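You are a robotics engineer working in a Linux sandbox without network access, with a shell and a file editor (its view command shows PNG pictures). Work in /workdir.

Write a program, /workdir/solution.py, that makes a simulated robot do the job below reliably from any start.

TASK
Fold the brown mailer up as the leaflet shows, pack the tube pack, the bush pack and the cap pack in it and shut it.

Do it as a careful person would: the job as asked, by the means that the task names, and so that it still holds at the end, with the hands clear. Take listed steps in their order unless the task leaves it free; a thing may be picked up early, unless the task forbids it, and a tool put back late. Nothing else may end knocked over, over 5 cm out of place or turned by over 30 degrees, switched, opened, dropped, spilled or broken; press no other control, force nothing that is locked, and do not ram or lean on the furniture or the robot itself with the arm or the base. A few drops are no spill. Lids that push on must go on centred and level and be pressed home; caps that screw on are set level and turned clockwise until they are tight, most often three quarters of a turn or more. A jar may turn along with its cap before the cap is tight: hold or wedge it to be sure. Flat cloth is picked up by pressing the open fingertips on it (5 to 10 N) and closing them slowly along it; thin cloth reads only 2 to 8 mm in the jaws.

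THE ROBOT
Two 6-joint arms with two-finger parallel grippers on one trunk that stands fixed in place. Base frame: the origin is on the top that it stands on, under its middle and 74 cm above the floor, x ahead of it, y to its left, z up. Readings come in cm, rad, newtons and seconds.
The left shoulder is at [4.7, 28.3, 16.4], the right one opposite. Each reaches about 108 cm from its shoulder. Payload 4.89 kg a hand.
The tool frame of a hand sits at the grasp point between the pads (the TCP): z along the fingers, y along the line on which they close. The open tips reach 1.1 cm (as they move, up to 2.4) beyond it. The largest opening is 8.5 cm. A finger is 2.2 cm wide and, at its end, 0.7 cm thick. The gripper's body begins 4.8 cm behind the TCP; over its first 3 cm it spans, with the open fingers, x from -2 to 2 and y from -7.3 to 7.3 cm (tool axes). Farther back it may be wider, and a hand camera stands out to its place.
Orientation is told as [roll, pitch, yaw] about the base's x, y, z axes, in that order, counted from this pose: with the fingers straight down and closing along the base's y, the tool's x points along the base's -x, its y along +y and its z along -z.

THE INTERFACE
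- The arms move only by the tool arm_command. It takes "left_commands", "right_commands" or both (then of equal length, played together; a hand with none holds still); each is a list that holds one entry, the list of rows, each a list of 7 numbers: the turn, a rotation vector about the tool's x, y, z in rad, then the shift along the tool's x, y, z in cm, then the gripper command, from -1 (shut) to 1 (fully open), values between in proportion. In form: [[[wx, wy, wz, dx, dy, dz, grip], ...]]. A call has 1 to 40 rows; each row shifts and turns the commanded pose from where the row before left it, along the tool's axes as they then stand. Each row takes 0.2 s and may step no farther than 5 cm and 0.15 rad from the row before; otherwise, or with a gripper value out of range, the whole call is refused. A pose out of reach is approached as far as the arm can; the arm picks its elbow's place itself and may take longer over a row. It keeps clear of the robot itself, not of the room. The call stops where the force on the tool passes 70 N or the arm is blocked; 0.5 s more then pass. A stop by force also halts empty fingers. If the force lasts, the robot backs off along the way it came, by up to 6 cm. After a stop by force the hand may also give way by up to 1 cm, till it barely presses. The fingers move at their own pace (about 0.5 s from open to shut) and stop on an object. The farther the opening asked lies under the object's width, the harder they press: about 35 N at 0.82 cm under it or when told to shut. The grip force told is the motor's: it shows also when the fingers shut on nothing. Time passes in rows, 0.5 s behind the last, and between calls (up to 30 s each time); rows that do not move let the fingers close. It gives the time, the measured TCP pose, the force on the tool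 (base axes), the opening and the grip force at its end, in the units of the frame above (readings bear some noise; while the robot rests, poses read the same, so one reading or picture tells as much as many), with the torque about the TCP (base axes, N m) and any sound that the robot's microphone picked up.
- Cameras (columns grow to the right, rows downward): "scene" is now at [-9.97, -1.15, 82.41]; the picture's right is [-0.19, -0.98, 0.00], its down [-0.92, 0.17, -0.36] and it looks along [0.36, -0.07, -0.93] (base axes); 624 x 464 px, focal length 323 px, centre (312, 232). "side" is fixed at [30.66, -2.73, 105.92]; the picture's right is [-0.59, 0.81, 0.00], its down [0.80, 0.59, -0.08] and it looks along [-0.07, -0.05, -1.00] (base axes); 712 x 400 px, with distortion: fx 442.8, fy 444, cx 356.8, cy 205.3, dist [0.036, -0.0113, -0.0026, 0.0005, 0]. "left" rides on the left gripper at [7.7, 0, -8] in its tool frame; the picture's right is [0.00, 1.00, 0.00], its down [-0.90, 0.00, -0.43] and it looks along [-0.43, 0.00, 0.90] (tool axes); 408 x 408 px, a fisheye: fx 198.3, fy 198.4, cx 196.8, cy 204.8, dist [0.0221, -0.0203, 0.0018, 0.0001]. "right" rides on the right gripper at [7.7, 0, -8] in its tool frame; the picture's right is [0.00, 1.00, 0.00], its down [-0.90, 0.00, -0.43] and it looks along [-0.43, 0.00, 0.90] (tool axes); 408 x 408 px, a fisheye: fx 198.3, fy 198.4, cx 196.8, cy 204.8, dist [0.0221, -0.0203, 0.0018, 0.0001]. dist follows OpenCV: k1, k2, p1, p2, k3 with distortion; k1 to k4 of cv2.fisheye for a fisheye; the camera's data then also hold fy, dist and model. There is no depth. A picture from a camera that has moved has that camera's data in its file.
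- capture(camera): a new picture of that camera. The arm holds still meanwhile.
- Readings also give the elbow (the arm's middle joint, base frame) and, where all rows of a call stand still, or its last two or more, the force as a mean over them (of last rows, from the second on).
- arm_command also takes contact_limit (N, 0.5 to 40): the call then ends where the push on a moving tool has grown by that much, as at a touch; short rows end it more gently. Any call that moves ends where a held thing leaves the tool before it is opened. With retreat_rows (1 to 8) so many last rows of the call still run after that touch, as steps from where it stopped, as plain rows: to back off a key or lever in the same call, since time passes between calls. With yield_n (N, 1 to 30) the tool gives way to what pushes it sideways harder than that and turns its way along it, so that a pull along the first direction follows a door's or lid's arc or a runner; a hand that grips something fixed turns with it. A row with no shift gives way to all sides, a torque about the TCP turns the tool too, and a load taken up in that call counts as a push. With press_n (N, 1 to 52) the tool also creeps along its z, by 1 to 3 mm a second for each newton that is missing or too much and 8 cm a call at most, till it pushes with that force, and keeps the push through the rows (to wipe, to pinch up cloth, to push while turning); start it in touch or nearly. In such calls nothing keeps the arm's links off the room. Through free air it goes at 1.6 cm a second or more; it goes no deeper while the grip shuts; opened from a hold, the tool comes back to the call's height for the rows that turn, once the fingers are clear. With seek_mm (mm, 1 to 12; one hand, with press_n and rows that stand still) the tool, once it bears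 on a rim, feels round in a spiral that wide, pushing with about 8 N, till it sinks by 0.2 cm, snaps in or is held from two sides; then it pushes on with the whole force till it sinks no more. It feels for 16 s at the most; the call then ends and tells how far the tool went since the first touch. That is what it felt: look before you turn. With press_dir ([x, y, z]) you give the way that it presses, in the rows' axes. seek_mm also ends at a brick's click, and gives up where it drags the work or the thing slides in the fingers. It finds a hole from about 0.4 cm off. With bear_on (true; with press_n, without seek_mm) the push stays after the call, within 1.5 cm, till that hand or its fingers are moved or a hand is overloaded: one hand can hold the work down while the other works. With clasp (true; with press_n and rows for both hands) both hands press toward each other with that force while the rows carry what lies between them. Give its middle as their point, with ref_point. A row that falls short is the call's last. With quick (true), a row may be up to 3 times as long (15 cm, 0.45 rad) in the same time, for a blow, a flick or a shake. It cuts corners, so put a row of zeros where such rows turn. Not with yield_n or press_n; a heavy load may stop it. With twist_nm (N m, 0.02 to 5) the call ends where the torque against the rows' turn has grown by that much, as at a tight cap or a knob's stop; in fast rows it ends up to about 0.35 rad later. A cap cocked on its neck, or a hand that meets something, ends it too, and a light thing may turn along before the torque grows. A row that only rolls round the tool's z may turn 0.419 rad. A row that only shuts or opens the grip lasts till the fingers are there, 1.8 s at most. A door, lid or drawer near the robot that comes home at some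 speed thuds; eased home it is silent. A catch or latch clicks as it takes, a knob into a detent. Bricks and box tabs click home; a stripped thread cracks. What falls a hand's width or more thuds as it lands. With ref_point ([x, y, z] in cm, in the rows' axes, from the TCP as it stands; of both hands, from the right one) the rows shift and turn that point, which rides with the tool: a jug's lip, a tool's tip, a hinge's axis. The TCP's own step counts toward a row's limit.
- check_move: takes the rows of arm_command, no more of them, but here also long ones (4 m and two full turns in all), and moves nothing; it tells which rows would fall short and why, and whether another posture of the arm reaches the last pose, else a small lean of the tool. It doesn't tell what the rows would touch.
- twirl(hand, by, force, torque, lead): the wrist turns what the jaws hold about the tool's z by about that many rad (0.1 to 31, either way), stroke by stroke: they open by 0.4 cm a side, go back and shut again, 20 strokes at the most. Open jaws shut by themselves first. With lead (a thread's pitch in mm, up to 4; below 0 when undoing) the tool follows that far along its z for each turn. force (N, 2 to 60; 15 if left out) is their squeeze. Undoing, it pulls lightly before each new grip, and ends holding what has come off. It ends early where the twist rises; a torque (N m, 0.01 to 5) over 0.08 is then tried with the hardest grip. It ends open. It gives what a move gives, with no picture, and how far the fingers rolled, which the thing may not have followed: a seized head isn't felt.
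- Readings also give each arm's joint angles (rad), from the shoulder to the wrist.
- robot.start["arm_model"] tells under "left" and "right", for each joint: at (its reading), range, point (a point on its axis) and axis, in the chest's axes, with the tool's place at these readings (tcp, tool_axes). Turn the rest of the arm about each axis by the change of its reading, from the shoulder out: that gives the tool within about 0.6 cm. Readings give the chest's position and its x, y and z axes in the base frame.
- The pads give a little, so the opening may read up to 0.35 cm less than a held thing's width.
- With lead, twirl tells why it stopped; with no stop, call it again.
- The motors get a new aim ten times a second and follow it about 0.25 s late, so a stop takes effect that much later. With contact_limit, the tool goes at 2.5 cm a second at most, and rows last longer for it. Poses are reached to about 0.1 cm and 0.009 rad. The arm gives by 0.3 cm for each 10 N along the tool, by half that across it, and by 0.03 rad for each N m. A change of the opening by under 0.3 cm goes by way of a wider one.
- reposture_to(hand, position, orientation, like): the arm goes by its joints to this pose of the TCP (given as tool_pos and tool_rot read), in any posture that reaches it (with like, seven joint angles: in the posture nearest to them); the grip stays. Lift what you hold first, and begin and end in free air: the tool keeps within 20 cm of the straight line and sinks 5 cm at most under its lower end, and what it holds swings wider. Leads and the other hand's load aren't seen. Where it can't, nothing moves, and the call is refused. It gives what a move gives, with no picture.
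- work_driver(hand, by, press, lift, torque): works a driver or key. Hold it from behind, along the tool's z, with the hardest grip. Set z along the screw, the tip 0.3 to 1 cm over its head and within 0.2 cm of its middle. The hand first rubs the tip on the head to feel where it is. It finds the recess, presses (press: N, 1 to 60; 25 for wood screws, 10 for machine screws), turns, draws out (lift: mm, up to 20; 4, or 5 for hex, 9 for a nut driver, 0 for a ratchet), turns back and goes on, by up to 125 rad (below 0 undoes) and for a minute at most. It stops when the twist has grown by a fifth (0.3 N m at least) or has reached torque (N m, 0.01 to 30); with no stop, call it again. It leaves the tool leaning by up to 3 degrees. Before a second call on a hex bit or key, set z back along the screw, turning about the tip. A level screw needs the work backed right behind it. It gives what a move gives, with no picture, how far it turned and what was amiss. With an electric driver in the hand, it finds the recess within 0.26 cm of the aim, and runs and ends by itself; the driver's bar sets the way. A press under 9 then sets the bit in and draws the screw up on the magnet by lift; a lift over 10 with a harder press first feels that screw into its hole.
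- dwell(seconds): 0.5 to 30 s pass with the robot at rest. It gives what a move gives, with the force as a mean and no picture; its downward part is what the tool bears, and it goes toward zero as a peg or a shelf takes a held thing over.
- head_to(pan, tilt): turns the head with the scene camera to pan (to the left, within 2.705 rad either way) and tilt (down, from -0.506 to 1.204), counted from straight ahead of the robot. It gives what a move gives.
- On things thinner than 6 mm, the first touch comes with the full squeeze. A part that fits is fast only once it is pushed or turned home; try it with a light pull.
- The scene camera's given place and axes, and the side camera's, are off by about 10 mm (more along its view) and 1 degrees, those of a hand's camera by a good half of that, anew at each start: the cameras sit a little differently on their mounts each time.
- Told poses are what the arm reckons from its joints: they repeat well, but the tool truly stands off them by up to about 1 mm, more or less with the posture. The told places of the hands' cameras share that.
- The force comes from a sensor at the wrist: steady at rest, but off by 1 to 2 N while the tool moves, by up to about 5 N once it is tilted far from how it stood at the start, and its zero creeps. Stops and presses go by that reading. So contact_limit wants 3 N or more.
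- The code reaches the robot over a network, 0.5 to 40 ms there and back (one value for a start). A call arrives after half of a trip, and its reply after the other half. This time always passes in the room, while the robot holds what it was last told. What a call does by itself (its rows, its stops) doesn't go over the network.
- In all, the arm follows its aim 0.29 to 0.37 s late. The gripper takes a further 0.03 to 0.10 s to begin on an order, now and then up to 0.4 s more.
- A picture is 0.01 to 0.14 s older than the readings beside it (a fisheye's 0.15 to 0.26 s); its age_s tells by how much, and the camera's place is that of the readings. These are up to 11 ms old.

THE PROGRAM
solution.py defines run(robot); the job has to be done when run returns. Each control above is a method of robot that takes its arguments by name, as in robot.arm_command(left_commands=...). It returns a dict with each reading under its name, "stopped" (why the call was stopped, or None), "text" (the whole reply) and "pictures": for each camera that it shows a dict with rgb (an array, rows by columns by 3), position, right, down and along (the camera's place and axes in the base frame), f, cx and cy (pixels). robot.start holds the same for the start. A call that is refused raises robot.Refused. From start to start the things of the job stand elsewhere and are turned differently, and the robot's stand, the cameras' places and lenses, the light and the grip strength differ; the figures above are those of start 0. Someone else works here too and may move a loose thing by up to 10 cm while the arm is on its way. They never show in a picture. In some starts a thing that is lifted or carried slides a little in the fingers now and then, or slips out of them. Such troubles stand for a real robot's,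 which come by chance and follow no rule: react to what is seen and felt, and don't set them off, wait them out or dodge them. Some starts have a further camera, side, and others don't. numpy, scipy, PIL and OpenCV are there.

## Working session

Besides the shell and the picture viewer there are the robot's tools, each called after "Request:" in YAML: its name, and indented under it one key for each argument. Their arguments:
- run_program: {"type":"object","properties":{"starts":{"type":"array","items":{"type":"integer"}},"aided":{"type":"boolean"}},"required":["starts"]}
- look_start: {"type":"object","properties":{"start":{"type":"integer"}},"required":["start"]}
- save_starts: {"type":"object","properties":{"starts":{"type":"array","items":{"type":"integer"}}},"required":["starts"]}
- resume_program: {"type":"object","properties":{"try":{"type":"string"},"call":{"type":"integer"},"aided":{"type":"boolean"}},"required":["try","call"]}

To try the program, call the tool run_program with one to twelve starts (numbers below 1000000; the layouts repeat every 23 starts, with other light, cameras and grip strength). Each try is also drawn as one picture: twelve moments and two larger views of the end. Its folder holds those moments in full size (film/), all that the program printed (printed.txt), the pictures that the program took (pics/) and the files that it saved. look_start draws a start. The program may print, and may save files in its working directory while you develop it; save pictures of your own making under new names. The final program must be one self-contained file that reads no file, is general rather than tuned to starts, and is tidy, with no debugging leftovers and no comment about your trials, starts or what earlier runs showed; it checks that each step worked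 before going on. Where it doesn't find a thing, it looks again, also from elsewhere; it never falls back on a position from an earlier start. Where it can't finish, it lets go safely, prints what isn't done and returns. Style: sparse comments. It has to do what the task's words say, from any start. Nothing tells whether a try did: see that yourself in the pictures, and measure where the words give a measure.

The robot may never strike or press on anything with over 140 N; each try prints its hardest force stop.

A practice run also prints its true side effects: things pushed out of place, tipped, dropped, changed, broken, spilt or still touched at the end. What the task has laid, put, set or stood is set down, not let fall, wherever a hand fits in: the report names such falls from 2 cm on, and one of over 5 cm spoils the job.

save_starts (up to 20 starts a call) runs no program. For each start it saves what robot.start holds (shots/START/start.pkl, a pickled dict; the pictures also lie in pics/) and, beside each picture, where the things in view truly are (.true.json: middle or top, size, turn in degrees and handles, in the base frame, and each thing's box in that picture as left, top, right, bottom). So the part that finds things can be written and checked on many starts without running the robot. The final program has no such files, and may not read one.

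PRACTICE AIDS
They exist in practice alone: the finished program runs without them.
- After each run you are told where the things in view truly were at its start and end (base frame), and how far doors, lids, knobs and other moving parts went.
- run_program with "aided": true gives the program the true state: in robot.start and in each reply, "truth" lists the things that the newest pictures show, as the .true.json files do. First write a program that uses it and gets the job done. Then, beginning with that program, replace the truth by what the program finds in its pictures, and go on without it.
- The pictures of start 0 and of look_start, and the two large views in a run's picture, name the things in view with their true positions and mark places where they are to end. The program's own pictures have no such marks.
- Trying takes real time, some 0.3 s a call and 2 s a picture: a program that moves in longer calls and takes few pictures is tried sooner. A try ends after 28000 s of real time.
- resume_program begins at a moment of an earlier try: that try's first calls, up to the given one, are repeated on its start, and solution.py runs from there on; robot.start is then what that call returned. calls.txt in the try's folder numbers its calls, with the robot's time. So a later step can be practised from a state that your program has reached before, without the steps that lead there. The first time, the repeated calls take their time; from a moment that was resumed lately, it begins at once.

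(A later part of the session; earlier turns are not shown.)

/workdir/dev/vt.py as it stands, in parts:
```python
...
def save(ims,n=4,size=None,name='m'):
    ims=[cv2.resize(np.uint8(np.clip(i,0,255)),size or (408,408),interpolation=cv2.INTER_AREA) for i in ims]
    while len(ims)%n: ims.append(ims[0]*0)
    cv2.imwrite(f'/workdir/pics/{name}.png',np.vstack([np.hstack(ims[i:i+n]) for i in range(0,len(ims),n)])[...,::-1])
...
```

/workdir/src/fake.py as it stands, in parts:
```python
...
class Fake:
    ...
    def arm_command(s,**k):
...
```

```bash
cd /workdir && ls runs/094_start2021/pics runs/094_start2021/film; python3 - <<'E'
from PIL import Image
import glob
fs=sorted(glob.glob('/workdir/runs/094_start2021/pics/*.png'))[-3:]
print(fs)
W=Image.new('RGB',(1900,700))
x=0
for f in fs:
    im=Image.open(f).convert('RGB'); s=(1.0 if 'scene' in f else 1.5)
    im=im.resize((int(im.width*s),int(im.height*s)),Image.LANCZOS); W.paste(im,(x,0)); x+=im.width
W.save('/workdir/pics/stop2021.png')
E
```

```text
runs/094_start2021/film:
00_0s.png
01_6s.png
02_27s.png
03_33s.png
04_51s.png
05_59s.png
06_73s.png
07_79s.png
08_96s.png
09_101s.png
10_108s.png
11_108s.png

runs/094_start2021/pics:
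090_scene.json
090_scene.png
091_left.json
091_left.png
092_right.json
092_right.png
['/workdir/runs/094_start2021/pics/090_scene.png', '/workdir/runs/094_start2021/pics/091_left.png', '/workdir/runs/094_start2021/pics/092_right.png']
```

View /workdir/pics/stop2021.png

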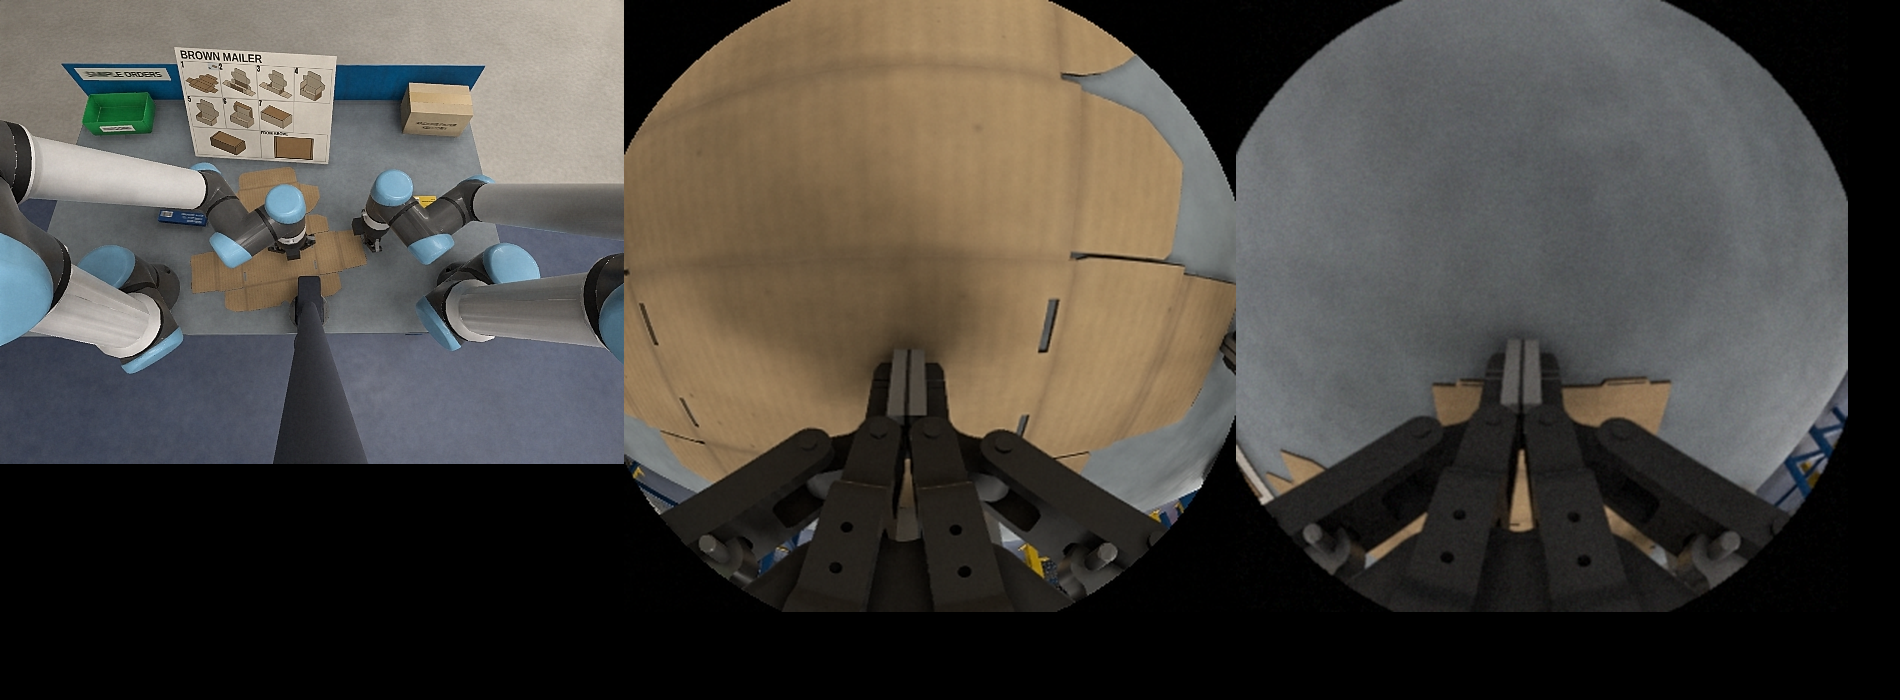

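Request:
resume_program:
  try: "093_start2021"
  call: 73

```text
start 2021: the program ran to its end; ended at 104 s after 3 calls; force stops 0; side effects: mailer is still touched; picture: runs/095_start2021/film.png
truly, at the start (base frame, cm): brown mailer middle [14.5, 8.3, 0.2], turned -81.0 degrees; tube pack middle [27.1, 36.3, 0.9], turned 84.0 degrees; brown mailer inside top [14.9, 8.4, 0.3], turned -81.0 degrees; bush pack middle [29.8, -13.9, 0.9], turned 74.0 degrees; cap pack middle [14.6, -28.3, 0.9], turned 18.0 degrees; leaflet middle [57.0, 14.0, 13.3], turned -94.0 degrees; supply carton middle [63.5, -41.0, 5.0], turned -94.0 degrees; bench bin middle [63.5, 61.0, 3.0], turned -87.0 degrees; brown mailer right lid wing middle [34.4, -0.1, 0.2], turned to 0.0 degrees (shut 90.0, open 0.0); brown mailer tuck flap middle [41.0, 12.7, 0.2], turned to -0.0 degrees (shut 90.0, open 0.0); brown mailer right back ear middle [25.5, -2.6, 0.2], turned to 0.0 degrees (shut 90.0, open 0.0)
truly, at the end (base frame, cm): brown mailer middle [14.6, 8.3, 0.2], turned -81.0 degrees; tube pack middle [27.1, 36.3, 0.9], turned 84.0 degrees; brown mailer inside top [14.9, 8.4, 0.3], turned -81.0 degrees; bush pack middle [31.7, -34.4, 0.9], turned 90.0 degrees; cap pack middle [31.8, -45.0, 0.9], turned -90.0 degrees; brown mailer right inner wall middle [18.0, -12.1, 0.2], turned to 0.0 degrees (shut 90.0, open 0.0); brown mailer right wall top middle [17.4, -8.6, 0.2], turned to -0.0 degrees (shut 90.0, open 0.0); brown mailer back wall middle [23.6, 9.8, 0.2], turned to 0.0 degrees (shut 90.0, open 0.0); brown mailer right outer wall middle [16.8, -5.1, 0.2], turned to 0.0 degrees (shut 90.0, open 0.0); brown mailer front wall middle [5.5, 6.8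, 0.2], turned to 0.0 degrees (shut 90.0, open 0.0); brown mailer right back ear middle [25.5, -2.7, 0.2], turned to 0.0 degrees (shut 90.0, open 0.0); brown mailer right front ear middle [7.7, -5.6, 0.2], turned to 0.0 degrees (shut 90.0, open 0.0); brown mailer lid middle [32.5, 11.3, 0.2], turned to -0.0 degrees (shut 90.0, open 0.0); brown mailer left outer wall middle [12.3, 21.7, 0.2], turned to 0.0 degrees (shut 90.0, open 0.0); brown mailer left back ear middle [21.4, 22.2, 0.2], turned to 0.0 degrees (shut 90.0, open 0.0); brown mailer right lid wing middle [34.4, -0.2, 0.2], turned to 0.0 degrees (shut 90.0, open 0.0)
truly, parts that move: brown mailer right lid wing turns from 90 (shut) to 0 (open) degrees: 0 at the start, 0 to 0 on the way, 0 at the end; brown mailer tuck flap turns from 90 (shut) to 0 (open) degrees: -0 at the start, -0 to -0 on the way, -0 at the end; brown mailer right back ear turns from 90 (shut) to 0 (open) degrees: 0 at the start, 0 to 0 on the way, 0 at the end; brown mailer left lid wing turns from 90 (shut) to 0 (open) degrees: 0 at the start, 0 to 0 on the way, 0 at the end; brown mailer lid turns from 90 (shut) to 0 (open) degrees: -0 at the start, -0 to -0 on the way, -0 at the end; brown mailer back wall turns from 90 (shut) to 0 (open) degrees: -0 at the start, -0 to -0 on the way, 0 at the end; brown mailer left back ear turns from 90 (shut) to 0 (open) degrees: 0 at the start, 0 to 0 on the way, 0 at the end; brown mailer right inner wall turns from 90 (shut) to 0 (open) degrees: 0 at the start, 0 to 0 on the way, 0 at the end
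clock: 104.2
left_tool_pos: [16.52, 4.49, 2.62]
left_tool_rot: [0.002, 0.002, -2.976]
left_ft_force: [-4.1, 7.3, 35.8]
left_ft_torque: [0.25, 0.26, 0.01]
left_opening: 0.0
left_gripper_force: 12.2
left_joint angles: [0.946, 0.089, 0.0, 2.433, 2.527, 1.571, -2.03]
left_elbow: [7.7, 38.5, 58.69]
right_tool_pos: [20.01, -16.86, 2.94]
right_tool_rot: [-0.004, -0.002, 1.735]
right_ft_force: [0.4, 0.1, -0.2]
right_ft_torque: [-0.02, 0.08, 0.01]
right_opening: 0.0
right_gripper_force: 17.3
right_joint angles: [0.578, -0.208, 0.0, 2.684, 2.48, 1.571, -1.155]
right_elbow: [-1.7, -46.2, 58.01]
right joints allow a turn about the tool's z of: [4.189, -1.745]
chest position: [-0.01, -0.01, 16.4]
chest axes: [[1.0, 0.0, 0.0002], [0.0, 1.0, 0.0001], [-0.0002, -0.0001, 1.0]]
head pan, tilt: [0.002, 1.201]
```

```bash
cd /workdir && cat > solution.py <<'E'
import numpy as np
def run(robot):
    def go(rows):
        r = robot.arm_command(right_commands=[[[0,0,0,dx,0,dz,-1] for dx,dz in rows]])
        print(np.round(r['right_tool_pos'],2), np.round(r['right_tool_rot'],3), r['right_ft_force'], r['right_ft_torque'], r['right_opening'], (r['stopped'] or '')[:70])
    for dz in (0.3,0.1,0.08,0.07,0.05,0.05,0.05,0.05):
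        go([(0,dz/2)]*2+[(0,0)]*2)
    for i in range(4):
        go([(-0.115,0)]*3)
E
```

```text
(no output)
```

Request:
resume_program:
  try: "093_start2021"
  call: 73

```text
start 2021: the program ran to its end; ended at 121 s after 12 calls; force stops 0; side effects: mailer is still touched; mailer right inner is still touched; picture: runs/096_start2021/film.png
truly, at the start (base frame, cm): brown mailer middle [14.5, 8.3, 0.2], turned -81.0 degrees; tube pack middle [27.1, 36.3, 0.9], turned 84.0 degrees; brown mailer inside top [14.9, 8.4, 0.3], turned -81.0 degrees; bush pack middle [29.8, -13.9, 0.9], turned 74.0 degrees; cap pack middle [14.6, -28.3, 0.9], turned 18.0 degrees; leaflet middle [57.0, 14.0, 13.3], turned -94.0 degrees; supply carton middle [63.5, -41.0, 5.0], turned -94.0 degrees; bench bin middle [63.5, 61.0, 3.0], turned -87.0 degrees; brown mailer right lid wing middle [34.4, -0.1, 0.2], turned to 0.0 degrees (shut 90.0, open 0.0); brown mailer tuck flap middle [41.0, 12.7, 0.2], turned to -0.0 degrees (shut 90.0, open 0.0); brown mailer right back ear middle [25.5, -2.6, 0.2], turned to 0.0 degrees (shut 90.0, open 0.0)
truly, at the end (base frame, cm): brown mailer middle [14.6, 8.3, 0.2], turned -81.0 degrees; tube pack middle [27.1, 36.3, 0.9], turned 84.0 degrees; brown mailer inside top [15.0, 8.4, 0.3], turned -81.0 degrees; bush pack middle [31.7, -34.4, 0.9], turned 90.0 degrees; cap pack middle [31.8, -45.0, 0.9], turned -90.0 degrees; brown mailer right inner wall middle [18.0, -12.1, 0.2], turned to 0.0 degrees (shut 90.0, open 0.0); brown mailer right wall top middle [17.4, -8.7, 0.2], turned to -0.0 degrees (shut 90.0, open 0.0); brown mailer back wall middle [23.6, 9.8, 0.2], turned to 0.0 degrees (shut 90.0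, open 0.0); brown mailer right outer wall middle [16.8, -5.1, 0.2], turned to 0.0 degrees (shut 90.0, open 0.0); brown mailer front wall middle [5.6, 6.8, 0.2], turned to 0.0 degrees (shut 90.0, open 0.0); brown mailer right back ear middle [25.5, -2.7, 0.2], turned to 0.0 degrees (shut 90.0, open 0.0); brown mailer right front ear middle [7.8, -5.6, 0.2], turned to 0.0 degrees (shut 90.0, open 0.0); brown mailer lid middle [32.5, 11.3, 0.2], turned to -0.0 degrees (shut 90.0, open 0.0); brown mailer left outer wall middle [12.3, 21.7, 0.2], turned to 0.0 degrees (shut 90.0, open 0.0); brown mailer left back ear middle [21.4, 22.2, 0.2], turned to 0.0 degrees (shut 90.0, open 0.0); brown mailer right lid wing middle [34.4, -0.2, 0.2], turned to 0.0 degrees (shut 90.0, open 0.0)
truly, parts that move: brown mailer right lid wing turns from 90 (shut) to 0 (open) degrees: 0 at the start, 0 to 0 on the way, 0 at the end; brown mailer tuck flap turns from 90 (shut) to 0 (open) degrees: -0 at the start, -0 to -0 on the way, -0 at the end; brown mailer right back ear turns from 90 (shut) to 0 (open) degrees: 0 at the start, 0 to 0 on the way, 0 at the end; brown mailer right inner wall turns from 90 (shut) to 0 (open) degrees: 0 at the start, 0 to 0 on the way, 0 at the end; brown mailer right wall top turns from 90 (shut) to 0 (open) degrees: -0 at the start, -0 to -0 on the way, -0 at the end; brown mailer back wall turns from 90 (shut) to 0 (open) degrees: 0 at the start, 0 to 0 on the way, 0 at the end; brown mailer right outer wall turns from 90 (shut) to 0 (open) degrees: 0 at the start, 0 to 0 on the way, 0 at the end; brown mailer front wall turns from 90 (shut) to 0 (open) degrees: 0 at the start, 0 to 0 on the way, 0 at the end
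[ 20.02 -16.83   2.75] [-0.003  0.002  1.735] [0.2, 0.0, 0.2] [0.01, 0.05, 0.0] 0.0 
[ 20.02 -16.86   2.65] [-0.003  0.002  1.735] [0.0, -0.1, 0.4] [0.0, 0.02, 0.01] 0.0 
[ 20.02 -16.84   2.56] [-0.003  0.002  1.735] [0.5, -0.4, 0.6] [0.06, 0.09, -0.02] 0.0 
[ 20.02 -16.83   2.44] [-0.003  0.002  1.735] [0.6, -0.8, 0.4] [0.11, 0.12, -0.02] 0.0 
[ 20.03 -16.83   2.44] [-0.003  0.002  1.735] [0.7, -0.6, 0.4] [0.09, 0.12, -0.01] 0.0 
[ 20.03 -16.83   2.39] [-0.003  0.002  1.735] [0.5, -0.6, 1.8] [0.07, 0.12, 0.0] 0.0 
[ 20.03 -16.83   2.39] [-0.003  0.002  1.735] [0.8, -0.5, 1.6] [0.09, 0.15, 0.0] 0.0 
[ 20.03 -16.83   2.39] [-0.003  0.002  1.735] [0.3, -0.9, 3.4] [0.06, 0.14, -0.01] 0.0 
[ 20.02 -16.49   2.38] [-0.002  0.     1.735] [-2.0, -1.7, 9.2] [0.04, 0.12, -0.01] 0.0 
[ 19.95 -16.15   2.41] [-0.004  0.003  1.733] [1.2, -3.1, 4.5] [0.11, 0.11, -0.02] 0.0 
[ 19.95 -16.04   2.41] [-0.003  0.012  1.733] [3.3, -11.4, 6.0] [-0.15, 0.08, -0.01] 0.0 
[ 19.94 -16.     2.42] [-0.004  0.023  1.733] [4.7, -22.8, 7.5] [-0.34, -0.04, -0.01] 0.0
```

```bash
cd /workdir && cp solution_092.py solution.py && cmp solution.py runs/093_start2023/solution.py && cmp solution.py runs/092_start2011/solution.py && python3 -m py_compile solution.py && echo "identical to the tested program" ; grep -n -E "open\(|pickle|truth|imwrite|np\.load|np\.save|print\(" solution.py; grep -n "#" solution.py | grep -v -- "----"; cat runs/09[23]_*/printed.txt | wc -c
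```

```text
identical to the tested program
1684:        print('Not done: %s (%s), nor the steps after it.' % (job.todo, trouble))
1688:            print('The hands could not be taken fully clear.')
566:    seen = track_mailer([head], rough)[1]  # The head camera may be off by more than the edge search reaches.
596:        foot = read(to_foot, sides - inset)  # The rim of an arm's foot may hide a corner.
810:        if bot.force(h)[2] > 10:  # The edge has slipped under the fingertips.
1096:            if gap > 1 and bot.heard.count('click') < 2:  # Shutting the jaws slides the tabs over to their slots.
1100:        if m > 0:  # The back ear has come down on the outer wall: lifting the wall pushes it aside.
1453:            shut()  # The robot checks a way with the jaws as they stand.
0
```

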